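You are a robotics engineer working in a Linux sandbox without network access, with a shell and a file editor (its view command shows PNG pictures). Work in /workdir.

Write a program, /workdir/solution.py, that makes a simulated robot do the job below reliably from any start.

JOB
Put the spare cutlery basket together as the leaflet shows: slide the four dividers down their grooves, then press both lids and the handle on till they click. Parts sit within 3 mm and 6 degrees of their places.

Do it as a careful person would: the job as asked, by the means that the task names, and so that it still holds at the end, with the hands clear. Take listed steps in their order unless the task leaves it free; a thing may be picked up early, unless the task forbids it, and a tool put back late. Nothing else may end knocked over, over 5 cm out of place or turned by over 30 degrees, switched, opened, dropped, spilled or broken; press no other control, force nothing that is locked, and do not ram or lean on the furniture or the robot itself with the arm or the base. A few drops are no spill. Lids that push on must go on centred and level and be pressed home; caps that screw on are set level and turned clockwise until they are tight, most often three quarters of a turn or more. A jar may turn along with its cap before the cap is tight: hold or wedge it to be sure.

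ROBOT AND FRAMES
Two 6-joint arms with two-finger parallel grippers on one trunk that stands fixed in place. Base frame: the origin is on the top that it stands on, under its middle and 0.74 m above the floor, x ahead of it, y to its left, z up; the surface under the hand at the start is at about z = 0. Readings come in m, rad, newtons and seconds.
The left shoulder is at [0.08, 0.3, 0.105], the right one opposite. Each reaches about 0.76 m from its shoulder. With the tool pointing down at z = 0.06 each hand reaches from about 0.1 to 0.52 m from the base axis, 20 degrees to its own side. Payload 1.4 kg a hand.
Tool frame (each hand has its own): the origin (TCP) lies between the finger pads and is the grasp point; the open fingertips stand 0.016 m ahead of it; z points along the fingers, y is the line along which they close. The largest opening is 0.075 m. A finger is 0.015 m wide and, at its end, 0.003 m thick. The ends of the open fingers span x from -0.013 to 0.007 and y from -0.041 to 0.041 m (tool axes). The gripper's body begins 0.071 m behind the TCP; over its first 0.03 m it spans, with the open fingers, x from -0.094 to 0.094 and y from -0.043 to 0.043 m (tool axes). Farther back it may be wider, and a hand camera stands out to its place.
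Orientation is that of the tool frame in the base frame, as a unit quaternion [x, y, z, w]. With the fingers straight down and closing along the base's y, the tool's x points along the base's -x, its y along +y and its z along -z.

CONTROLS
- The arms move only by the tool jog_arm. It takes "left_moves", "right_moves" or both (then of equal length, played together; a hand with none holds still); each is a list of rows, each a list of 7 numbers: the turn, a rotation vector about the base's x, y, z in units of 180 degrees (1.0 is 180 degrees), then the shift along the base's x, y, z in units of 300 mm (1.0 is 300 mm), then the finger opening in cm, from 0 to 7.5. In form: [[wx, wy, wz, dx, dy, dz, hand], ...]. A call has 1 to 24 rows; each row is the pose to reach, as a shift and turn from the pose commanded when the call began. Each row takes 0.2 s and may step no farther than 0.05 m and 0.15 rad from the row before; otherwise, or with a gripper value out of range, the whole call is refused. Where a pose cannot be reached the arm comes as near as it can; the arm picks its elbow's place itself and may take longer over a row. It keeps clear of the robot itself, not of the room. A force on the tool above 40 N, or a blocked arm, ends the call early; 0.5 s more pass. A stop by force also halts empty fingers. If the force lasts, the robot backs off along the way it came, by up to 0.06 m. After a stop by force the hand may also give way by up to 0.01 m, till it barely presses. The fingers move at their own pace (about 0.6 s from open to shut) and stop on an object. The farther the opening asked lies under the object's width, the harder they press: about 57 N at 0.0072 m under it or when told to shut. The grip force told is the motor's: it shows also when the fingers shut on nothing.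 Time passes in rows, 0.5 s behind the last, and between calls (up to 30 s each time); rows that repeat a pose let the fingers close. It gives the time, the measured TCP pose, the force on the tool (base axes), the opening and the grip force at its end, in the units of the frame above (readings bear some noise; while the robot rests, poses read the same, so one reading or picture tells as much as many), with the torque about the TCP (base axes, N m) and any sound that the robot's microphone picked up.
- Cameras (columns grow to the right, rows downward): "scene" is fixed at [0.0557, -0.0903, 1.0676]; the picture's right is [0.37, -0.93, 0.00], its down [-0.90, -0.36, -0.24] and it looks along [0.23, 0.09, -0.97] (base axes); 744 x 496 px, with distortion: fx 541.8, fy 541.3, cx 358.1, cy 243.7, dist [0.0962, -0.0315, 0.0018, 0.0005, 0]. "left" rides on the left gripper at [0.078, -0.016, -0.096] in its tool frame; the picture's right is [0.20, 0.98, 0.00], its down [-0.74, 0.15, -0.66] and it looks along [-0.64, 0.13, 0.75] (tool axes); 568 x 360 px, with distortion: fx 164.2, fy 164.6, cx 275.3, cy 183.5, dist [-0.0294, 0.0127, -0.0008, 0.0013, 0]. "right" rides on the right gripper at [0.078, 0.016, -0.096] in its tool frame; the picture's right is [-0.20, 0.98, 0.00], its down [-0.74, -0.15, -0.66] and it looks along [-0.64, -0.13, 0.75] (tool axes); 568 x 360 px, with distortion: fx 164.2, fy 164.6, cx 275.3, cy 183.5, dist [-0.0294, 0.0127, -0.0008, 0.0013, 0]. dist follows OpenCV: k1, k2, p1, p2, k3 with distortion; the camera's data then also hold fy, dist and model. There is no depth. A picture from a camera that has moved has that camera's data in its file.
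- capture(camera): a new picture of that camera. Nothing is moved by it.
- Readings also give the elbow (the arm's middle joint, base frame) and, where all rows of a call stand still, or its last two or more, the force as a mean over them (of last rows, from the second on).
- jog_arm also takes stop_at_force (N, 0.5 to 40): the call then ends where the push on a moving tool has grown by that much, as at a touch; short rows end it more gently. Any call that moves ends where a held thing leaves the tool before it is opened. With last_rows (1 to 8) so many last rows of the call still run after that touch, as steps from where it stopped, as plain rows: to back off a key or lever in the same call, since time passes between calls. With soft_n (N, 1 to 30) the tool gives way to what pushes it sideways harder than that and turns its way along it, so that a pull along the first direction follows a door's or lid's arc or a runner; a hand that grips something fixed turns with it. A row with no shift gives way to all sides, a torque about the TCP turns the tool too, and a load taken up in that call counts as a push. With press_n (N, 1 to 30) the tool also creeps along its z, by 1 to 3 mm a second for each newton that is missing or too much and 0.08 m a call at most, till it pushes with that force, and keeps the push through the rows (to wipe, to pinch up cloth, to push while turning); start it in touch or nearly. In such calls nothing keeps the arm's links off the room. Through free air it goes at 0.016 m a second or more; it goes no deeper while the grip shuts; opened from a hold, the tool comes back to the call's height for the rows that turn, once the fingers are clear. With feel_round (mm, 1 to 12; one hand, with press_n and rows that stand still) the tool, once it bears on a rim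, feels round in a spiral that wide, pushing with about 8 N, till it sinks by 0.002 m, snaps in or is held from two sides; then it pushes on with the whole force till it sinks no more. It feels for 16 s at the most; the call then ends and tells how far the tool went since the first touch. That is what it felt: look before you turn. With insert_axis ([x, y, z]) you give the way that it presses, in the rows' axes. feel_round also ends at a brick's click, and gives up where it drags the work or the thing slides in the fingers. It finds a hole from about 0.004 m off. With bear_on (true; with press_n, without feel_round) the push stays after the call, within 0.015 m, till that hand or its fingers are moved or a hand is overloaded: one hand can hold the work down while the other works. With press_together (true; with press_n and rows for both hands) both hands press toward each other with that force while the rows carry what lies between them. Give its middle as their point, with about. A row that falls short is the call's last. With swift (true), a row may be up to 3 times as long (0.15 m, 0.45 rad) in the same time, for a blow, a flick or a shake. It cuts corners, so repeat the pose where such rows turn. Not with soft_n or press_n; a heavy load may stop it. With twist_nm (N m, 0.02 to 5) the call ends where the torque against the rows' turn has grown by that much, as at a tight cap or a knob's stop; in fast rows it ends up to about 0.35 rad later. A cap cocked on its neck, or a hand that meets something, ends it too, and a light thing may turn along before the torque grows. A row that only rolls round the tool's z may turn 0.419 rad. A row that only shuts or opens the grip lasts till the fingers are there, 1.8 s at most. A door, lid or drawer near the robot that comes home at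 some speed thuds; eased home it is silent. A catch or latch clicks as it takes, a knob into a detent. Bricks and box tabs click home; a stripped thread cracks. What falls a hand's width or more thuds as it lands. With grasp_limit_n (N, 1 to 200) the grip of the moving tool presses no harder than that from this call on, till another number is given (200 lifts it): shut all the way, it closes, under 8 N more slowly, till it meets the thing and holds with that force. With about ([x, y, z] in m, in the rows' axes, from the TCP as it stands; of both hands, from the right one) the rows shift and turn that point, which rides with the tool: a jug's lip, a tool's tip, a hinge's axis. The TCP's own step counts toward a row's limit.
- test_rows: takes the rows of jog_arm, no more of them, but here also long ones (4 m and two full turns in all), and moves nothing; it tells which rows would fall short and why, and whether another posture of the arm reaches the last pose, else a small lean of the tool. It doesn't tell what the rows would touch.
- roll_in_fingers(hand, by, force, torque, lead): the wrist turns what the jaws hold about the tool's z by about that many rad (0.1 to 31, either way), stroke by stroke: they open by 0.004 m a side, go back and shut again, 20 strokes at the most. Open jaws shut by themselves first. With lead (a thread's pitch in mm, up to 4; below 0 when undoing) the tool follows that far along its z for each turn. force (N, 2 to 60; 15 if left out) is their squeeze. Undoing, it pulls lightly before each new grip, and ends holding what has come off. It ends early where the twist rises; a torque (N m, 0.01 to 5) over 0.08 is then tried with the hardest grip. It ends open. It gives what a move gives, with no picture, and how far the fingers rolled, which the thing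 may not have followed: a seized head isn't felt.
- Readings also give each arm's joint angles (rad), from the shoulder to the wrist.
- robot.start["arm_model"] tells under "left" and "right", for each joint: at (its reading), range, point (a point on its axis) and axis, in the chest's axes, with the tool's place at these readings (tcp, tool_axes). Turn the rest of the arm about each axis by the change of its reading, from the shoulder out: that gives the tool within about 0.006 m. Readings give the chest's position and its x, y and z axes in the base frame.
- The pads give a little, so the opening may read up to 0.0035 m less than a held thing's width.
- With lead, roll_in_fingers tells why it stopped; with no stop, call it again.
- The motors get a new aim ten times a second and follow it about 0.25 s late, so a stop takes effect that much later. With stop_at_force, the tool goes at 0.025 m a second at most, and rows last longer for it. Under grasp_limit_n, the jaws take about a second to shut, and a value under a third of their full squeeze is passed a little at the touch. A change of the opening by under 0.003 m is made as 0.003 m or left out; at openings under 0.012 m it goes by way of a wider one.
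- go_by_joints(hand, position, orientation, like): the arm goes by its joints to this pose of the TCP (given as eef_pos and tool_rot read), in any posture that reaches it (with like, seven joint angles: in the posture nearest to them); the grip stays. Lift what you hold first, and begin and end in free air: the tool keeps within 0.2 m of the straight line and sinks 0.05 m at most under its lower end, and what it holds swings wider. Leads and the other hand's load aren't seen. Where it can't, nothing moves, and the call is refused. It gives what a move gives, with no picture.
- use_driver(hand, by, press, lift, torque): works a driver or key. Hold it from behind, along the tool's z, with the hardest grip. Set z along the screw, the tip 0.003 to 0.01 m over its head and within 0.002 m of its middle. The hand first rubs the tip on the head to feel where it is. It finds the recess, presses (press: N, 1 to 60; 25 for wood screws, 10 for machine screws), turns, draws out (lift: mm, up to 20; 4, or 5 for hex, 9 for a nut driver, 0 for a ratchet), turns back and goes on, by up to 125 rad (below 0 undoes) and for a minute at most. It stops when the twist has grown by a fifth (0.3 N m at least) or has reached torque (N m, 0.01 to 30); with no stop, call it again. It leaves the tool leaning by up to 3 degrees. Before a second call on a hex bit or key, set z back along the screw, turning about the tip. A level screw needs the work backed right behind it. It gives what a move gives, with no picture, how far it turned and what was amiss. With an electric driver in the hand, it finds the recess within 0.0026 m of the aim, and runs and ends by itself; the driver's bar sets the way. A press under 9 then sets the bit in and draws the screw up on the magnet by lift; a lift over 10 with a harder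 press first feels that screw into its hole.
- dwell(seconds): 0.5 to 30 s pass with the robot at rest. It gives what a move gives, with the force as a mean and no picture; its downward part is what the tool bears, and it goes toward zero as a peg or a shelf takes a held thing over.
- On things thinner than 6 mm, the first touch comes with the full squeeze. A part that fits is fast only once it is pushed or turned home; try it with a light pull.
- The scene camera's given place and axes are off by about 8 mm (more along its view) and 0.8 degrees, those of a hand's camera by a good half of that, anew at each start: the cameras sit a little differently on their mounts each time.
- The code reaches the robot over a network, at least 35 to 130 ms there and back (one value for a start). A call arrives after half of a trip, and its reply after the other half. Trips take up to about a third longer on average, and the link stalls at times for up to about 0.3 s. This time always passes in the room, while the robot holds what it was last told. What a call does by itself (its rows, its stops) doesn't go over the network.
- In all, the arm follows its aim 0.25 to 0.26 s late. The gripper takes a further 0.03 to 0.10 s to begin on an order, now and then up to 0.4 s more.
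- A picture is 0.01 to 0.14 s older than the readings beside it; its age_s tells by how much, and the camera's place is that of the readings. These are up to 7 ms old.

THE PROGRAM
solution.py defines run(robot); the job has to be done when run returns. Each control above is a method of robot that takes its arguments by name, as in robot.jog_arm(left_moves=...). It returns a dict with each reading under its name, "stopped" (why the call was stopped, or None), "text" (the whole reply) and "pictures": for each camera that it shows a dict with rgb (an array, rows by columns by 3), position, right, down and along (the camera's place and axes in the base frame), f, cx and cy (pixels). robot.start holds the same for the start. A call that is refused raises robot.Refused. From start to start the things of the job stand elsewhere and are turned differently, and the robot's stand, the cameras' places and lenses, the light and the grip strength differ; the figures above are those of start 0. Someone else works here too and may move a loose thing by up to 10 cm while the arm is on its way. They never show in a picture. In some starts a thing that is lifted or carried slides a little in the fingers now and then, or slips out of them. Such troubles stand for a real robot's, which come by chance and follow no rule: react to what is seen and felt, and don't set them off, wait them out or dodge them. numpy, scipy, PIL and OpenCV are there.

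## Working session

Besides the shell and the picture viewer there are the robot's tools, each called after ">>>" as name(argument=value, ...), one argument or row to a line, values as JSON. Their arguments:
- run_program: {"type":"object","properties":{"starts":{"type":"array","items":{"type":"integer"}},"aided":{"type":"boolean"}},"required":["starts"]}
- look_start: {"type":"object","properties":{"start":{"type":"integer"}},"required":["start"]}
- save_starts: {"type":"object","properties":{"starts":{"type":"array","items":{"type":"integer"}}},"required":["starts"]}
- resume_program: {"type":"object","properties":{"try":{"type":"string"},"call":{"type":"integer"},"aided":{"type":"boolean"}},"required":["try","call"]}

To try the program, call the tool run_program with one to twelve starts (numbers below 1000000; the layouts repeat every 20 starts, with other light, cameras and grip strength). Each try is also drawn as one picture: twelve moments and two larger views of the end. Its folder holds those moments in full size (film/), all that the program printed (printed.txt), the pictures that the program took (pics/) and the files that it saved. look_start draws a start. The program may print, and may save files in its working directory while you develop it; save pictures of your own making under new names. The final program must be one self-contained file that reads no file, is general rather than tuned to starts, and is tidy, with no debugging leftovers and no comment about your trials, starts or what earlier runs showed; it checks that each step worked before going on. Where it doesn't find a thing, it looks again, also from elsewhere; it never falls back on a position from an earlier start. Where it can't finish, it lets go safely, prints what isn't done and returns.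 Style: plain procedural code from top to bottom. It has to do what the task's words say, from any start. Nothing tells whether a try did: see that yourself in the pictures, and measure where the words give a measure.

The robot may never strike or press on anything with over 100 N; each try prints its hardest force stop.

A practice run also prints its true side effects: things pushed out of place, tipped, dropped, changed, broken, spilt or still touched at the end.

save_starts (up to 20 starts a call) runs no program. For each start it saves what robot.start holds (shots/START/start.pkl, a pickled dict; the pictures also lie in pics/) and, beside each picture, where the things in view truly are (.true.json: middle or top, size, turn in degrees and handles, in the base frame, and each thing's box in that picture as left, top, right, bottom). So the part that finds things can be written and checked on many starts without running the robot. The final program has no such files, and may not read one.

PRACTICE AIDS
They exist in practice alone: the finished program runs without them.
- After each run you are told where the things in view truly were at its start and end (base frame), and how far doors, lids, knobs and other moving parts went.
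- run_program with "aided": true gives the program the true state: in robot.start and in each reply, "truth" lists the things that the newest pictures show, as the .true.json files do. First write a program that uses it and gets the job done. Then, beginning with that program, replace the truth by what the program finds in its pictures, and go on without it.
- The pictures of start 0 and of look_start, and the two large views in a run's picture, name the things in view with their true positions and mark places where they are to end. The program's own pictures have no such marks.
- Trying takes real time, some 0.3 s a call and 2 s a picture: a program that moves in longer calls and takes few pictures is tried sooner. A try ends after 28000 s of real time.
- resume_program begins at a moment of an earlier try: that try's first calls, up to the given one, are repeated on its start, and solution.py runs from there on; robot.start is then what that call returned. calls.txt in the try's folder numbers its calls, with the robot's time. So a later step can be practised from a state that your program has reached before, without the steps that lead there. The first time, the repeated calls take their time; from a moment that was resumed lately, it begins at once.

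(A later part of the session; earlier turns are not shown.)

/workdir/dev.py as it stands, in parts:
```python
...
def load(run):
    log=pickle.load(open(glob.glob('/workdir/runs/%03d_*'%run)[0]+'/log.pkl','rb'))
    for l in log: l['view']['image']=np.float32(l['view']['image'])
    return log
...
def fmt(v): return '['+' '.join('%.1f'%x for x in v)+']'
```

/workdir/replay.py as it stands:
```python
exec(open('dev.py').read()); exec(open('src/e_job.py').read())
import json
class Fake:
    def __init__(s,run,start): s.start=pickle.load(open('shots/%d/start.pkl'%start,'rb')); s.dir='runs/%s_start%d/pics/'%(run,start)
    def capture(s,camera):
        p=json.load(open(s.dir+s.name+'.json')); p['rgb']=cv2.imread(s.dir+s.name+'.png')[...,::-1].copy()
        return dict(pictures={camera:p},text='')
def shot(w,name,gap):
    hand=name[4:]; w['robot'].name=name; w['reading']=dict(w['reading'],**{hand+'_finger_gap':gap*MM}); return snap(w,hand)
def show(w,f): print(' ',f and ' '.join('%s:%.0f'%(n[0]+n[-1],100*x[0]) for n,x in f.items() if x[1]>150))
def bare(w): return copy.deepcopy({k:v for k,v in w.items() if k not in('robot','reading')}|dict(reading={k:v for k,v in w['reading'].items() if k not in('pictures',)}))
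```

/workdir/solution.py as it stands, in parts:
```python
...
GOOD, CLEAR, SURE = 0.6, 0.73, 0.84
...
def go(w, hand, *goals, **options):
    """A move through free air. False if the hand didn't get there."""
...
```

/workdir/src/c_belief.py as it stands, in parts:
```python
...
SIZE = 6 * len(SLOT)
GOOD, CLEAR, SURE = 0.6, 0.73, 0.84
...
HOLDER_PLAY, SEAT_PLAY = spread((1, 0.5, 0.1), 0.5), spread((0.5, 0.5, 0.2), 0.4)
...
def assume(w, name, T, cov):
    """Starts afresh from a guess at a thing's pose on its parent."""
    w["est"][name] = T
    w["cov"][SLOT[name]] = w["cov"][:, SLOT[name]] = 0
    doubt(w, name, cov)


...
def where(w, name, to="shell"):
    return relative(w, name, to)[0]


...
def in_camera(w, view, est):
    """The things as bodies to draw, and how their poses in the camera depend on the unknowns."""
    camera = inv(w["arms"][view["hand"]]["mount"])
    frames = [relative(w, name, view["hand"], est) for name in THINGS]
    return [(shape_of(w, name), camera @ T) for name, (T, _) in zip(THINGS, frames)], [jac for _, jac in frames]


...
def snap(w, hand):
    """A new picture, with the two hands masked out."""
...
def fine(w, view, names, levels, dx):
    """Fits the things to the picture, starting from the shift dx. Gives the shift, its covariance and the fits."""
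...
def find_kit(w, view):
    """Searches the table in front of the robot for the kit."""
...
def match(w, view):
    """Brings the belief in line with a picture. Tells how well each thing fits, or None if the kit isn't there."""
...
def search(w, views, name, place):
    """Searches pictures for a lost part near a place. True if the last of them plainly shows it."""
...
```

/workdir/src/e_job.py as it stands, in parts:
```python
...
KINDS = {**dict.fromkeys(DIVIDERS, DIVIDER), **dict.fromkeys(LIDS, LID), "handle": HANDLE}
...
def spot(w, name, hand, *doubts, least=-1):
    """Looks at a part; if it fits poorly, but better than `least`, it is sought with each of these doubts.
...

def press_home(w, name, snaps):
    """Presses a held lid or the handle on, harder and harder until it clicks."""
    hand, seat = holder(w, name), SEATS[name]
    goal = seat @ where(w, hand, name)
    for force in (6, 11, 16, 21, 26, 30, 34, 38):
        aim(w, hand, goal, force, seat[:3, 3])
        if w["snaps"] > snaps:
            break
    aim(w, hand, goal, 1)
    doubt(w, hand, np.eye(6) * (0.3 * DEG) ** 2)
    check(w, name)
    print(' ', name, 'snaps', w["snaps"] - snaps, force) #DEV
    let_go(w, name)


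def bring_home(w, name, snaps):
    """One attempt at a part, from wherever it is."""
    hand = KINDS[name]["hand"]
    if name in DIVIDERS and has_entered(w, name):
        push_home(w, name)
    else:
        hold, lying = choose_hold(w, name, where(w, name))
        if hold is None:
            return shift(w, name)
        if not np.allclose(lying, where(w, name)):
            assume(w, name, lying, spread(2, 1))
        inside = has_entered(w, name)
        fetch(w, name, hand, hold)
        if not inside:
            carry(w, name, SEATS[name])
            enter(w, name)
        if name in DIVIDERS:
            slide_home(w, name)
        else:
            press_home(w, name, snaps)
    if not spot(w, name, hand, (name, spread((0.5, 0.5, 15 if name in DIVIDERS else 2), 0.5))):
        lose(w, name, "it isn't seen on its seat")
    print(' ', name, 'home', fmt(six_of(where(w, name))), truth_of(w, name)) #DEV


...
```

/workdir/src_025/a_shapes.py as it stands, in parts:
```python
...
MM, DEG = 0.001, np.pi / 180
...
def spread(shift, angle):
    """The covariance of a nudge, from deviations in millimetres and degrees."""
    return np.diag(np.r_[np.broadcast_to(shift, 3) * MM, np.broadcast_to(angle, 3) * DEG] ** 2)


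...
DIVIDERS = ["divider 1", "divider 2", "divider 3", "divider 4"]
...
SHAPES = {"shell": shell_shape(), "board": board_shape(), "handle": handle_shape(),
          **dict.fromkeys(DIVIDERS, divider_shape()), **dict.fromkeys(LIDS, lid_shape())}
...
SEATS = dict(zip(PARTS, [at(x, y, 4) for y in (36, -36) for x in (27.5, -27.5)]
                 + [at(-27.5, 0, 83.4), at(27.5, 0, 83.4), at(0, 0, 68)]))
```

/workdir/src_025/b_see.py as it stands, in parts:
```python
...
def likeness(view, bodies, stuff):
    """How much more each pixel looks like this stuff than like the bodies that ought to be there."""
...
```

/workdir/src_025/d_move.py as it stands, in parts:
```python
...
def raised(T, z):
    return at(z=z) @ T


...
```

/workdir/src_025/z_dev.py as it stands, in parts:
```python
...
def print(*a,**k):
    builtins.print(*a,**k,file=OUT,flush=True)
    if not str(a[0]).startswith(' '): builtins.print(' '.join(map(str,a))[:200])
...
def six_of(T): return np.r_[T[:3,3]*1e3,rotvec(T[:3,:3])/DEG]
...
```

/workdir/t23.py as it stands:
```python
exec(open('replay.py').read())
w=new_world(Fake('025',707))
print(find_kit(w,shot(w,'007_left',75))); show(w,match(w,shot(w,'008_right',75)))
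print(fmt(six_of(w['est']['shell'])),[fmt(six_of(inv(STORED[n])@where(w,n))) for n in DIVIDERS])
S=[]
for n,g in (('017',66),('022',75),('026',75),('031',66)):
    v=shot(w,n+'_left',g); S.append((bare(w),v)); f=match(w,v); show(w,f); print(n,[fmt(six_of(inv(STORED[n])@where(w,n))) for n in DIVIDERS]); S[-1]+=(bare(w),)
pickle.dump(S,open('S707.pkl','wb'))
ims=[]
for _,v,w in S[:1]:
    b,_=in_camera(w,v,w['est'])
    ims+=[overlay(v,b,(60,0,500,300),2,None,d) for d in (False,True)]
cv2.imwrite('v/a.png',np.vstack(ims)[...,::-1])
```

```bash
cd /workdir && (python t29.py 0 "(3.5,5,8,13,20,30)" 7 > o2.txt & python t29.py 2 "(3.5,5,8,13,20,30)" 7 > o3.txt; wait); cat o2.txt o3.txt
```

```text
019_start205 | divider 1 | ok z-3.3 q0.86 | ok z0.3 q0.86 | ok z-1.7 q0.88 | ok z-0.8 q0.87 | ok z-1.0 q0.87 | ok z0.2 q0.86
019_start206 | divider 4 | ok z-3.3 q0.80 | ok z-0.8 q0.82 | ok z-1.7 q0.82 | ok z-1.6 q0.82 | ok z-1.7 q0.82 | ok z0.0 q0.81
019_start208 | divider 3 | ok z0.1 q0.87 | ok z-0.2 q0.87 | ok z1.2 q0.86 | ok z-1.0 q0.86 | ok z1.3 q0.86 | ok z-0.3 q0.87
019_start210 | divider 2 | ok z-3.2 q0.85 | ok z-4.6 q0.84 | ok z-2.4 q0.86 | ok z-2.0 q0.87 | ok z-2.2 q0.86 | ok z-0.7 q0.87
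019_start212 | divider 1 | ok z-3.3 q0.82 | ok z0.7 q0.84 | ok z-1.4 q0.83 | ok z-0.2 q0.84 | ok z-1.3 q0.83 | ok z0.9 q0.83
019_start213 | divider 4 | ok z-0.4 q0.80 | ok z-0.6 q0.80 | ok z0.9 q0.80 | NO z-13.0 q0.65 | ok z-13.8 q0.66 | NO z-30.1 q0.44
019_start216 | divider 3 | ok z-3.3 q0.86 | ok z-0.9 q0.87 | ok z-1.8 q0.87 | ok z-1.8 q0.87 | ok z-2.3 q0.87 | ok z-25.6 q0.75
023_start512 | divider 2 | ok z-3.3 q0.83 | ok z-4.7 q0.82 | ok z-2.0 q0.85 | ok z-1.4 q0.85 | ok z-1.8 q0.85 | ok z-0.0 q0.86
023_start514 | divider 1 | ok z-3.2 q0.86 | ok z-0.1 q0.88 | ok z-2.0 q0.88 | ok z-1.2 q0.88 | ok z-1.7 q0.88 | ok z-0.3 q0.88
023_start515 | divider 4 | ok z-3.2 q0.84 | ok z-0.5 q0.84 | ok z-2.4 q0.85 | ok z-1.1 q0.85 | ok z-26.6 q0.73 | ok z-24.7 q0.73
023_start517 | divider 3 | ok z-3.3 q0.85 | ok z0.5 q0.86 | ok z-1.3 q0.86 | ok z-0.4 q0.86 | ok z-0.9 q0.86 | ok z0.8 q0.86
023_start519 | divider 2 | ok z-3.2 q0.85 | ok z-0.9 q0.86 | ok z-2.2 q0.87 | ok z-1.8 q0.86 | ok z-2.1 q0.87 | ok z-0.9 q0.86
023_start522 | divider 4 | ok z-3.2 q0.82 | ok z-0.5 q0.84 | ok z-2.1 q0.84 | ok z-0.8 q0.84 | ok z-14.4 q0.65 | ok z-25.3 q0.74
023_start528 | divider 3 | ok z0.9 q0.84 | ok z0.4 q0.84 | ok z1.8 q0.83 | ok z-12.9 q0.67 | ok z0.3 q0.84 | NO z-30.0 q0.62
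703 | divider 1 | ok z-3.3 q0.80 | ok z-4.8 q0.79 | ok z3.3 q0.67 | ok z-0.6 q0.80 | ok z-1.0 q0.80 | ok z-3.9 q0.80
019_start205 | divider 3 | ok z0.6 q0.84 | ok z-0.0 q0.84 | ok z1.3 q0.83 | ok z-0.6 q0.84 | ok z-1.2 q0.84 | ok z-0.1 q0.84
019_start207 | divider 2 | ok z-3.3 q0.80 | ok z-4.7 q0.78 | ok z-2.5 q0.82 | ok z-2.0 q0.83 | ok z-2.2 q0.83 | ok z-2.3 q0.82
019_start209 | divider 1 | ok z-3.2 q0.82 | ok z-0.3 q0.81 | ok z-1.7 q0.82 | ok z-0.8 q0.83 | ok z-1.3 q0.82 | ok z0.3 q0.82
019_start210 | divider 4 | ok z-3.2 q0.81 | ok z-0.5 q0.83 | ok z-2.0 q0.82 | ok z-1.6 q0.82 | ok z-2.1 q0.82 | ok z-0.7 q0.82
019_start212 | divider 3 | ok z-3.3 q0.82 | ok z-0.6 q0.83 | ok z-1.3 q0.83 | ok z-13.0 q0.66 | ok z-14.3 q0.66 | ok z-24.6 q0.70
019_start215 | divider 2 | ok z-3.2 q0.85 | ok z-4.6 q0.84 | ok z-1.7 q0.86 | ok z-1.3 q0.86 | ok z-1.5 q0.86 | ok z-3.6 q0.85
019_start219 | divider 1 | ok z1.0 q0.85 | ok z0.2 q0.85 | ok z-1.4 q0.85 | ok z-0.5 q0.85 | ok z-1.0 q0.85 | ok z0.6 q0.85
023_start512 | divider 4 | ok z-3.2 q0.85 | ok z-4.6 q0.84 | ok z-2.0 q0.86 | ok z-1.4 q0.86 | ok z-1.9 q0.86 | ok z-4.1 q0.85
023_start514 | divider 3 | ok z-3.2 q0.84 | ok z-0.2 q0.84 | ok z-1.9 q0.85 | ok z-1.0 q0.85 | ok z-1.7 q0.85 | ok z-1.7 q0.85
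023_start516 | divider 2 | ok z-3.3 q0.81 | ok z-4.6 q0.81 | ok z-2.6 q0.83 | ok z-2.0 q0.84 | ok z-2.0 q0.84 | ok z-1.5 q0.84
023_start518 | divider 1 | ok z-3.3 q0.85 | ok z-0.2 q0.85 | ok z-2.3 q0.85 | ok z-1.1 q0.85 | ok z-1.6 q0.85 | ok z-0.2 q0.85
023_start519 | divider 4 | ok z-3.2 q0.85 | ok z-0.9 q0.85 | ok z-2.2 q0.85 | ok z-1.2 q0.85 | NO z-20.0 q0.46 | ok z-24.9 q0.72
023_start525 | divider 2 | ok z-3.2 q0.82 | ok z-4.6 q0.80 | ok z-1.8 q0.83 | ok z-0.7 q0.83 | ok z-1.4 q0.84 | ok z0.1 q0.83
023_start529 | divider 1 | ok z-3.2 q0.84 | ok z-0.3 q0.85 | ok z-2.2 q0.85 | ok z-1.2 q0.85 | ok z-1.8 q0.85 | ok z-0.3 q0.85
703 | divider 1 | ok z-3.4 q0.80 | ok z-4.8 q0.79 | NO z-8.0 q0.65 | ok z5.0 q0.67 | ok z5.0 q0.68 | NO z-29.9 q0.51
```

```bash
cd /workdir && cat > t30.py <<'E'
exec(open('replay.py').read())
import io,contextlib
data=pickle.load(open('H29.pkl','rb'))
part=int(sys.argv[1]); drops=eval(sys.argv[2]); step=int(sys.argv[3])
SE=dict(SEATS)
def scan(w,name,view):
    assume(w, name, SEATS[name], spread((0.5, 0.5, 3), 0.5))
    match(w, view); tried=[]
    for z in range(0, 46, 2):
        assume(w, name, raised(SEATS[name], z), SEAT_PLAY)
        f=fine(w, view, [name], (1, 1), np.zeros(SIZE))[2][name]
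        tried.append((f[0]*(f[1]>150), z))
    return tried
for r,name,w0,v in data[part::step]:
    v=dict(v,image=np.float32(v['image'])); out=[]
    for dz in drops:
        w=copy.deepcopy(w0); SEATS[name]=raised(SE[name],-dz); t=time.time()
        with contextlib.redirect_stdout(io.StringIO()) as f: tried=scan(w,name,v)
        q,z=max(tried); other=max(x for x in tried if abs(x[1]-z)>3)
        out.append('%2d q%.2f (0:%.2f, %d:%.2f)'%(z,q,tried[0][0],other[1],other[0]))
    print(r[-3:],name[-1],*out,'%.1fs'%(time.time()-t),sep=' | ',flush=True)
E
(python t30.py 0 "(0,4,8,13,30)" 7 > o2.txt & python t30.py 2 "(0,4,8,13,30)" 7 > o3.txt; wait); cat o2.txt o3.txt
```

```text
205 | 1 |  0 q0.86 (0:0.86, 6:0.70) |  4 q0.86 (0:0.61, 10:0.70) |  8 q0.86 (0:0.59, 14:0.70) | 14 q0.86 (0:0.69, 20:0.69) | 30 q0.86 (0:0.47, 6:0.72) | 5.4s
206 | 4 |  0 q0.82 (0:0.82, 6:0.68) |  4 q0.82 (0:0.59, 10:0.68) |  8 q0.82 (0:0.57, 14:0.68) | 12 q0.82 (0:0.68, 2:0.68) | 30 q0.82 (0:0.49, 18:0.68) | 3.5s
208 | 3 |  0 q0.85 (0:0.85, 14:0.64) |  4 q0.85 (0:0.65, 0:0.65) |  8 q0.85 (0:0.33, 4:0.66) | 14 q0.87 (0:0.68, 2:0.72) | 30 q0.85 (0:0.57, 18:0.72) | 3.3s
210 | 2 |  0 q0.87 (0:0.87, 6:0.68) |  4 q0.87 (0:0.66, 10:0.68) |  8 q0.87 (0:0.61, 14:0.68) | 14 q0.87 (0:0.63, 8:0.66) | 30 q0.87 (0:0.56, 4:0.69) | 4.3s
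212 | 1 |  0 q0.82 (0:0.82, 6:0.67) |  4 q0.82 (0:0.33, 10:0.67) |  8 q0.82 (0:0.54, 14:0.66) | 12 q0.82 (0:0.65, 18:0.65) | 30 q0.82 (0:0.58, 36:0.66) | 2.8s
213 | 4 |  0 q0.81 (0:0.81, 6:0.55) |  4 q0.81 (0:0.52, 10:0.55) |  8 q0.81 (0:0.50, 2:0.58) | 14 q0.80 (0:0.65, 0:0.65) | 30 q0.81 (0:0.43, 18:0.65) | 3.6s
216 | 3 |  0 q0.86 (0:0.86, 6:0.70) |  4 q0.86 (0:0.64, 10:0.70) |  8 q0.86 (0:0.60, 14:0.69) | 14 q0.86 (0:0.68, 2:0.69) | 30 q0.86 (0:0.57, 4:0.75) | 3.5s
512 | 2 |  0 q0.86 (0:0.86, 6:0.70) |  4 q0.86 (0:0.58, 10:0.70) |  8 q0.86 (0:0.63, 14:0.70) | 12 q0.86 (0:0.63, 18:0.69) | 30 q0.86 (0:0.50, 36:0.70) | 3.6s
514 | 1 |  0 q0.87 (0:0.87, 6:0.63) |  4 q0.87 (0:0.68, 0:0.68) |  8 q0.87 (0:0.59, 2:0.69) | 14 q0.87 (0:0.68, 0:0.68) | 30 q0.87 (0:0.59, 6:0.70) | 3.2s
515 | 4 |  0 q0.85 (0:0.85, 6:0.63) |  4 q0.85 (0:0.61, 10:0.63) |  8 q0.85 (0:0.59, 14:0.63) | 12 q0.85 (0:0.69, 0:0.69) | 30 q0.85 (0:0.56, 6:0.73) | 4.9s
517 | 3 |  0 q0.86 (0:0.86, 6:0.69) |  4 q0.86 (0:0.60, 10:0.70) |  8 q0.86 (0:0.59, 14:0.69) | 14 q0.86 (0:0.64, 18:0.71) | 30 q0.86 (0:0.56, 4:0.72) | 3.1s
519 | 2 |  0 q0.86 (0:0.86, 4:0.67) |  4 q0.87 (0:0.68, 0:0.68) |  8 q0.86 (0:0.45, 4:0.68) | 14 q0.86 (0:0.68, 8:0.68) | 30 q0.86 (0:0.58, 6:0.74) | 4.1s
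522 | 4 |  0 q0.84 (0:0.84, 6:0.68) |  4 q0.84 (0:0.64, 10:0.68) |  8 q0.84 (0:0.59, 14:0.68) | 14 q0.84 (0:0.64, 6:0.67) | 30 q0.84 (0:0.55, 4:0.72) | 4.1s
528 | 3 |  2 q0.83 (0:0.83, 14:0.62) |  6 q0.83 (0:0.62, 0:0.62) | 10 q0.83 (0:0.43, 22:0.62) | 14 q0.84 (0:0.63, 2:0.67) | 32 q0.83 (0:0.62, 6:0.68) | 5.4s
703 | 1 |  0 q0.80 (0:0.80, 4:0.65) |  2 q0.80 (0:0.42, 6:0.71) |  6 q0.80 (0:0.59, 10:0.71) | 12 q0.80 (0:0.53, 18:0.65) | 28 q0.80 (0:0.38, 32:0.71) | 2.9s
205 | 3 |  0 q0.84 (0:0.84, 6:0.61) |  4 q0.84 (0:0.59, 10:0.61) |  8 q0.84 (0:0.33, 14:0.62) | 14 q0.84 (0:0.66, 0:0.66) | 30 q0.84 (0:0.50, 6:0.68) | 4.4s
207 | 2 |  0 q0.83 (0:0.83, 6:0.65) |  4 q0.84 (0:0.47, 10:0.65) |  8 q0.84 (0:0.64, 14:0.65) | 14 q0.83 (0:0.63, 18:0.66) | 30 q0.84 (0:0.56, 36:0.65) | 4.2s
209 | 1 |  0 q0.82 (0:0.82, 6:0.60) |  4 q0.82 (0:0.56, 10:0.60) |  8 q0.82 (0:0.50, 14:0.60) | 12 q0.82 (0:0.66, 0:0.66) | 30 q0.82 (0:0.41, 4:0.67) | 4.3s
210 | 4 |  0 q0.82 (0:0.82, 6:0.66) |  4 q0.83 (0:0.62, 10:0.66) |  8 q0.83 (0:0.50, 14:0.66) | 14 q0.83 (0:0.63, 6:0.63) | 30 q0.83 (0:0.56, 4:0.68) | 2.9s
212 | 3 |  0 q0.83 (0:0.83, 6:0.66) |  4 q0.83 (0:0.59, 10:0.66) |  8 q0.83 (0:0.58, 14:0.66) | 14 q0.83 (0:0.66, 18:0.67) | 30 q0.83 (0:0.49, 4:0.70) | 3.0s
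215 | 2 |  0 q0.86 (0:0.86, 6:0.69) |  4 q0.86 (0:0.33, 10:0.69) |  8 q0.86 (0:0.61, 14:0.69) | 12 q0.86 (0:0.68, 18:0.71) | 30 q0.86 (0:0.48, 36:0.69) | 4.3s
219 | 1 |  0 q0.85 (0:0.85, 6:0.68) |  2 q0.85 (0:0.60, 6:0.83) |  8 q0.85 (0:0.63, 14:0.68) | 14 q0.85 (0:0.70, 2:0.71) | 30 q0.85 (0:0.52, 18:0.70) | 3.6s
512 | 4 |  0 q0.86 (0:0.86, 6:0.69) |  4 q0.86 (0:0.55, 10:0.69) |  8 q0.86 (0:0.63, 14:0.69) | 12 q0.86 (0:0.65, 18:0.70) | 30 q0.86 (0:0.50, 4:0.69) | 3.2s
514 | 3 |  0 q0.84 (0:0.84, 6:0.72) |  4 q0.84 (0:0.58, 10:0.72) |  8 q0.84 (0:0.59, 14:0.72) | 12 q0.84 (0:0.65, 18:0.72) | 30 q0.84 (0:0.47, 36:0.72) | 4.0s
516 | 2 |  0 q0.83 (0:0.83, 6:0.61) |  4 q0.83 (0:0.58, 10:0.61) |  8 q0.84 (0:0.44, 14:0.61) | 14 q0.83 (0:0.62, 0:0.62) | 30 q0.84 (0:0.51, 4:0.65) | 3.7s
518 | 1 |  0 q0.85 (0:0.85, 6:0.70) |  4 q0.85 (0:0.64, 10:0.70) |  8 q0.85 (0:0.67, 14:0.70) | 12 q0.85 (0:0.65, 18:0.71) | 30 q0.85 (0:0.55, 36:0.71) | 3.5s
519 | 4 |  0 q0.85 (0:0.85, 6:0.65) |  4 q0.85 (0:0.54, 10:0.65) |  8 q0.85 (0:0.56, 2:0.66) | 14 q0.85 (0:0.62, 8:0.65) | 30 q0.85 (0:0.60, 4:0.71) | 5.2s
525 | 2 |  0 q0.83 (0:0.83, 6:0.62) |  4 q0.83 (0:0.59, 10:0.62) |  8 q0.83 (0:0.48, 2:0.63) | 12 q0.84 (0:0.63, 16:0.66) | 30 q0.83 (0:0.53, 4:0.64) | 4.5s
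529 | 1 |  0 q0.84 (0:0.84, 6:0.67) |  4 q0.84 (0:0.54, 10:0.67) |  8 q0.84 (0:0.61, 14:0.67) | 14 q0.85 (0:0.65, 10:0.71) | 30 q0.84 (0:0.47, 36:0.67) | 4.4s
703 | 1 |  0 q0.82 (0:0.82, 6:0.66) |  4 q0.82 (0:0.75, 0:0.75) |  6 q0.82 (0:0.64, 10:0.81) | 14 q0.82 (0:0.60, 10:0.81) | 30 q0.82 (0:0.40, 26:0.75) | 3.1s
```

```bash
cd /workdir && cmp solution.py final_025.py && echo "solution.py unchanged" ; diff -r src_025 src; pgrep -af "python t" 
```

```text
solution.py unchanged
diff -r src_025/c_belief.py src/c_belief.py
72a73,74
> # The play that a part has in its holder on the board, and on its seat.
> HOLDER_PLAY, SEAT_PLAY = spread((1, 0.5, 0.1), 0.5), spread((0.5, 0.5, 0.2), 0.4)
85c87
<         doubt(w, name, spread((1, 0.5, 0.1), (0.5, 0.5, 0.5)))
---
>         doubt(w, name, HOLDER_PLAY)
333c335
<     for T, cov in guesses + [(STORED[name], spread(1, 2)), (SEATS[name], spread(1, 1))]:
---
>     for T, cov in guesses + [(STORED[name], spread(1, 2)), (SEATS[name], SEAT_PLAY)]:
diff -r src_025/e_job.py src/e_job.py
252a253,255
>                 # From this far off the parts are seen less exactly than their holders place them.
>                 for name in PARTS:
>                     assume(w, name, STORED[name], HOLDER_PLAY)
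320c323
<     assume(w, name, SEATS[name], spread((0.5, 0.5, 2), 0.5))
---
>     assume(w, name, SEATS[name], SEAT_PLAY)
333c336
<     assume(w, name, SEATS[name], spread((0.5, 0.5, 2), 0.5))
---
>     assume(w, name, SEATS[name], SEAT_PLAY)
```

```bash
cd /workdir && python - <<'E'
p='src/e_job.py'; s=open(p).read()
old="    assume(w, name, SEATS[name], SEAT_PLAY)\n"
assert s.count(old)==2
s=s.replace(old,"")
s=s.replace('''def press_home(w, name, snaps):''','''def spot_in_grooves(w, name):
    """Looks for a divider at each height at which it may stand in its grooves. True if it is plainly seen at one."""
    assume(w, name, SEATS[name], spread((0.5, 0.5, 3), 0.5))
    view, tried = snap(w, KINDS[name]["hand"]), []
    match(w, view)
    for z in range(0, 66, 2):
        assume(w, name, raised(SEATS[name], z), SEAT_PLAY)
        agreement, amount = fine(w, view, [name], (1, 1), np.zeros(SIZE))[2][name]
        tried.append((agreement * (amount > 150) + 0.02 * (z == 0), z))
    quality, z = max(tried)
    print('   grooves %.2f at %d' % (quality, z)) #DEV
    assume(w, name, raised(SEATS[name], z), SEAT_PLAY)
    return quality > CLEAR


def press_home(w, name, snaps):''')
old='''    if not spot(w, name, hand, (name, spread((0.5, 0.5, 15 if name in DIVIDERS else 2), 0.5))):
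'''
assert old in s
s=s.replace(old,'''    if not (spot_in_grooves(w, name) if name in DIVIDERS else spot(w, name, hand, (name, spread((0.5, 0.5, 2), 0.5)))):
''')
open(p,'w').write(s)
E
cat > t31.py <<'E'
exec(open('replay.py').read())
import io,contextlib,re
data=pickle.load(open('H29.pkl','rb'))
part=int(sys.argv[1])
for r,name,w0,v in data[part::2]:
    v=dict(v,image=np.float32(v['image'])); snap=lambda w,h:v; out=[]
    # the divider that was fitted, and one whose grooves are still empty
    for n in [name]+{'divider 1':['divider 2'],'divider 3':['divider 4']}.get(name,[]):
        w=copy.deepcopy(w0)
        with contextlib.redirect_stdout(io.StringIO()) as f: ok=spot_in_grooves(w,n)
        print('there' if n==name else 'empty',re.search(r'grooves (.*)',f.getvalue()).group(1),ok,r,n,flush=True)
E
(python t31.py 0 > o2.txt & python t31.py 1 > o3.txt; wait); cat o2.txt o3.txt | grep there | sort | head -4; cat o2.txt o3.txt | grep there | awk '{print $4,$5}' | sort | uniq -c;  cat o2.txt o3.txt | grep empty | sort | tail -5; cat o2.txt o3.txt | grep -c empty
```

```text
there 0.80 at 0 True 023_start522 divider 1
there 0.81 at 0 True 019_start215 divider 1
there 0.81 at 0 True 023_start529 divider 4
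there 0.81 at 0 True 703 divider 1
    104 0 True
empty 0.58 at 0 False 019_start205 divider 2
empty 0.58 at 10 False 023_start529 divider 2
empty 0.59 at 10 False 023_start512 divider 2
empty 0.59 at 2 False 023_start522 divider 4
empty 0.61 at 14 False 023_start515 divider 4
56
```

```bash
cd /workdir && sed -i 's/    return quality > CLEAR$/    return quality > GOOD + 0.1/' src/e_job.py && grep -n "GOOD + 0.1" src/e_job.py; ls runs/025_start703/pics | grep png | sed -n '17,30p' | tr '\n' ' '; cat runs/025_start703/printed.txt | head; python t23.py 2>&1 | head -3
```

```text
349:    return quality > GOOD + 0.1
046_left.png 048_left.png 050_left.png 053_left.png 055_left.png 058_left.png 065_left.png 071_left.png 076_left.png 078_left.png 083_left.png 088_left.png 090_left.png 095_left.png divider 1: it isn't seen on its seat
divider 1: it lies where it can't be taken
divider 1: it has shifted in the fingers
divider 1: it isn't where it was
Not done: divider 1, divider 2, divider 3, divider 4, lid 1, lid 2, handle
True
   tried 0.78 -> 0.78  sl:78 bd:81 d2:56 d3:76 d4:89 l2:79 he:95
[241.6 -116.0 22.0 0.0 -0.0 1.2] ['[2.7 -0.6 0.0 1.8 -0.1 0.0]', '[0.7 -0.1 0.0 1.9 0.3 0.2]', '[-0.2 0.2 0.1 1.1 0.0 0.2]', '[0.0 -0.2 0.0 -0.8 -0.2 -0.0]']
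```

```bash
cd /workdir && ls runs/025_start703/pics | grep png | sed -n '31,38p' | tr '\n' ' '; echo; cat > t32.py <<'E'
exec(open('replay.py').read())
import io,contextlib,os
RES=[]
w,_=pickle.load(open('S703.pkl','rb'))[-1]; w['robot']=Fake('025',703); name='divider 1'
w['lost'].add(name)
names=[p[:-4] for p in sorted(os.listdir('runs/025_start703/pics')) if p.endswith('png') and int(p[:3])>95][:4]
for pair in (names[:2],names[2:]):
    views=[]; w['lost'].add(name)
    for n in pair:
        view=shot(w,n,75); hand=view['hand']
        if match(w, view) or find_kit(w, view):
            view["camera"] = where(w, hand) @ w["arms"][hand]["mount"]
            view["like"] = likeness(view, in_camera(w, view, w["est"])[0], SHAPES[name][0]["stuff"])
            views.append(view)
    with contextlib.redirect_stdout(io.StringIO()) as f: ok=search(w,views,name,np.array([27,36])*MM)
    print('\n',pair,ok,fmt(six_of(where(w,name))))
    print('\n'.join(l[:170] for l in f.getvalue().split('\n') if 'guess' in l))
E
python t32.py
```

```text
099_left.png 103_left.png 107_left.png 111_left.png 115_left.png 119_left.png 123_left.png 126_left.png 
   tried 0.76 0.77 0.53 0.51 -> 0.75   tried 0.82 -> 0.79
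 ['099_left', '103_left'] False [27.1 35.7 7.3 0.8 -0.0 0.1]
   evidence -0/22 371/3168   guess [-74.5 -57.5 97.7 22.2 9.2 -38.0] 0.00 [-74.5 -57.5 97.7 22.2 9.2 -38.0]
   evidence -1/60 348/3122   guess [-69.7 -63.5 94.5 18.8 3.3 -30.6] 0.00 [-69.7 -63.5 94.5 18.8 3.3 -30.6]
   evidence -1/96 330/3084   guess [-68.3 -61.9 94.6 24.1 3.4 -25.3] 0.00 [-68.3 -61.9 94.6 24.1 3.4 -25.3]
   evidence -1/103 291/3067   guess [-70.7 -58.3 95.9 28.0 6.9 -19.0] 0.00 [-70.7 -58.3 95.9 28.0 6.9 -19.0]
   evidence 18/138 249/3153   guess [-41.8 -74.4 105.1 -61.1 -15.6 148.6] 0.00 [-41.8 -74.4 105.1 -61.1 -15.6 148.6]
   evidence -1/159 266/2947   guess [-62.6 -65.4 92.6 22.6 -3.2 -14.6] 0.00 [-62.6 -65.4 92.6 22.6 -3.2 -14.6]
   evidence -1/59 311/3056   guess [-72.0 -91.0 167.1 -45.6 -166.3 -30.9] 0.00 [-72.0 -91.0 167.1 -45.6 -166.3 -30.9]
   evidence -1/89 306/3187   guess [-72.5 -64.9 94.4 16.0 5.4 -19.2] 0.00 [-72.5 -64.9 94.4 16.0 5.4 -19.2]
   evidence 0/0 0/0   guess [50.0 365.0 0.0 0.0 0.0 0.0] 0.00 [50.0 365.0 0.0 0.0 0.0 0.0]
   evidence -19/667 12/313   guess [27.5 36.0 4.0 0.0 0.0 0.0] 0.87 [27.0 35.9 3.9 -0.3 -0.3 -0.3]
   tried 0.75 0.76 0.53 0.51 -> 0.77   tried 0.78 -> 0.80
 ['107_left', '111_left'] True [35.6 21.6 7.1 -11.2 -1.8 -0.0]
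   evidence 40/676 32/198   guess [37.4 21.5 18.6 11.5 -22.2 -177.9] 0.82 [38.0 22.8 18.7 -8.1 19.4 178.6]
   evidence 47/653 34/197   guess [32.0 21.1 15.5 7.8 -20.9 -176.7] 0.85 [33.8 22.3 14.8 -2.7 19.1 177.9]
   evidence 40/677 35/261   guess [47.3 20.8 23.9 34.8 -25.4 -165.5] 0.72 [48.4 23.7 25.2 37.0 -21.4 -174.2]
   evidence 19/743 29/185   guess [49.9 24.1 24.3 -14.0 -21.4 3.2] 0.83 [50.6 24.3 24.5 -11.9 -17.3 1.6]
   evidence 44/662 31/181   guess [31.2 39.1 89.9 167.2 -3.9 2.6] 0.86 [32.5 38.6 91.5 168.2 -0.7 2.7]
   evidence 32/716 30/233   guess [32.7 42.5 96.5 166.5 -6.5 -0.9] 0.78 [35.2 40.4 98.0 167.9 -3.6 0.5]
   evidence 48/621 34/155   guess [35.1 21.0 6.0 -11.7 -4.2 5.3] 0.94 [35.6 21.6 7.1 -11.2 -1.8 -0.0]
   evidence 9/771 19/426   guess [30.8 31.3 0.0 -0.1 -0.0 5.4] 0.78 [31.1 31.6 0.0 -0.0 -0.1 0.5]
   evidence 20/795 39/318   guess [20.0 48.8 108.2 -4.7 166.2 -28.0] 0.75 [20.1 44.7 108.4 -0.1 165.5 -20.1]
   evidence 0/0 0/0   guess [50.0 365.0 0.0 0.0 0.0 0.0] 0.00 [50.0 365.0 0.0 0.0 0.0 0.0]
   evidence 4/849 31/419   guess [27.5 36.0 4.0 0.0 0.0 0.0] 0.80 [27.3 35.7 4.0 -0.4 -0.1 -0.1]
```

```bash
cd /workdir && python - <<'E'
p='src/e_job.py'; s=open(p).read()
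a=s.index('def spot_in_grooves'); b=s.index('def press_home')
s=s[:a]+'''def spot_in_grooves(w, name):
    """Looks for a divider at each height at which it may stand in its grooves, if need be again from higher up.
    True if it is plainly seen at one."""
    hand = KINDS[name]["hand"]
    for _ in range(3):
        assume(w, name, SEATS[name], spread((0.5, 0.5, 3), 0.5))
        view, tried = snap(w, hand), []
        match(w, view)
        for z in range(0, 66, 2):
            assume(w, name, raised(SEATS[name], z), SEAT_PLAY)
            agreement, amount = fine(w, view, [name], (1, 1), np.zeros(SIZE))[2][name]
            tried.append((agreement * (amount > 150) + 0.02 * (z == 0), z))
        quality, z = max(tried)
        print('   grooves %.2f at %d' % (quality, z)) #DEV
        assume(w, name, raised(SEATS[name], z), SEAT_PLAY)
        if quality > GOOD + 0.1:
            return True
        go(w, hand, raised(where(w, hand), 15))
    return False


'''+s[b:]
open(p,'w').write(s)
E
./final.sh && python lint.py && diff final_025.py solution.py; grep -n -i -e "#DEV" -e "truth" -e "open(" -e pickle solution.py
```

```text
unused top ['run']
long []
1470 lines
624a625,626
> # The play that a part has in its holder on the board, and on its seat.
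> HOLDER_PLAY, SEAT_PLAY = spread((1, 0.5, 0.1), 0.5), spread((0.5, 0.5, 0.2), 0.4)
637c639
<         doubt(w, name, spread((1, 0.5, 0.1), (0.5, 0.5, 0.5)))
---
>         doubt(w, name, HOLDER_PLAY)
882c884
<     for T, cov in guesses + [(STORED[name], spread(1, 2)), (SEATS[name], spread(1, 1))]:
---
>     for T, cov in guesses + [(STORED[name], spread(1, 2)), (SEATS[name], SEAT_PLAY)]:
1297a1300,1302
>                 # From this far off the parts are seen less exactly than their holders place them.
>                 for name in PARTS:
>                     assume(w, name, STORED[name], HOLDER_PLAY)
1364d1368
<     assume(w, name, SEATS[name], spread((0.5, 0.5, 2), 0.5))
1377c1381,1400
<     assume(w, name, SEATS[name], spread((0.5, 0.5, 2), 0.5))
---
> 
> 
> def spot_in_grooves(w, name):
>     """Looks for a divider at each height at which it may stand in its grooves, if need be again from higher up.
>     True if it is plainly seen at one."""
>     hand = KINDS[name]["hand"]
>     for _ in range(3):
>         assume(w, name, SEATS[name], spread((0.5, 0.5, 3), 0.5))
>         view, tried = snap(w, hand), []
>         match(w, view)
>         for z in range(0, 66, 2):
>             assume(w, name, raised(SEATS[name], z), SEAT_PLAY)
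>             agreement, amount = fine(w, view, [name], (1, 1), np.zeros(SIZE))[2][name]
>             tried.append((agreement * (amount > 150) + 0.02 * (z == 0), z))
>         quality, z = max(tried)
>         assume(w, name, raised(SEATS[name], z), SEAT_PLAY)
>         if quality > GOOD + 0.1:
>             return True
>         go(w, hand, raised(where(w, hand), 15))
>     return False
1414c1437
<     if not spot(w, name, hand, (name, spread((0.5, 0.5, 15 if name in DIVIDERS else 2), 0.5))):
---
>     if not (spot_in_grooves(w, name) if name in DIVIDERS else spot(w, name, hand, (name, spread((0.5, 0.5, 2), 0.5)))):
```

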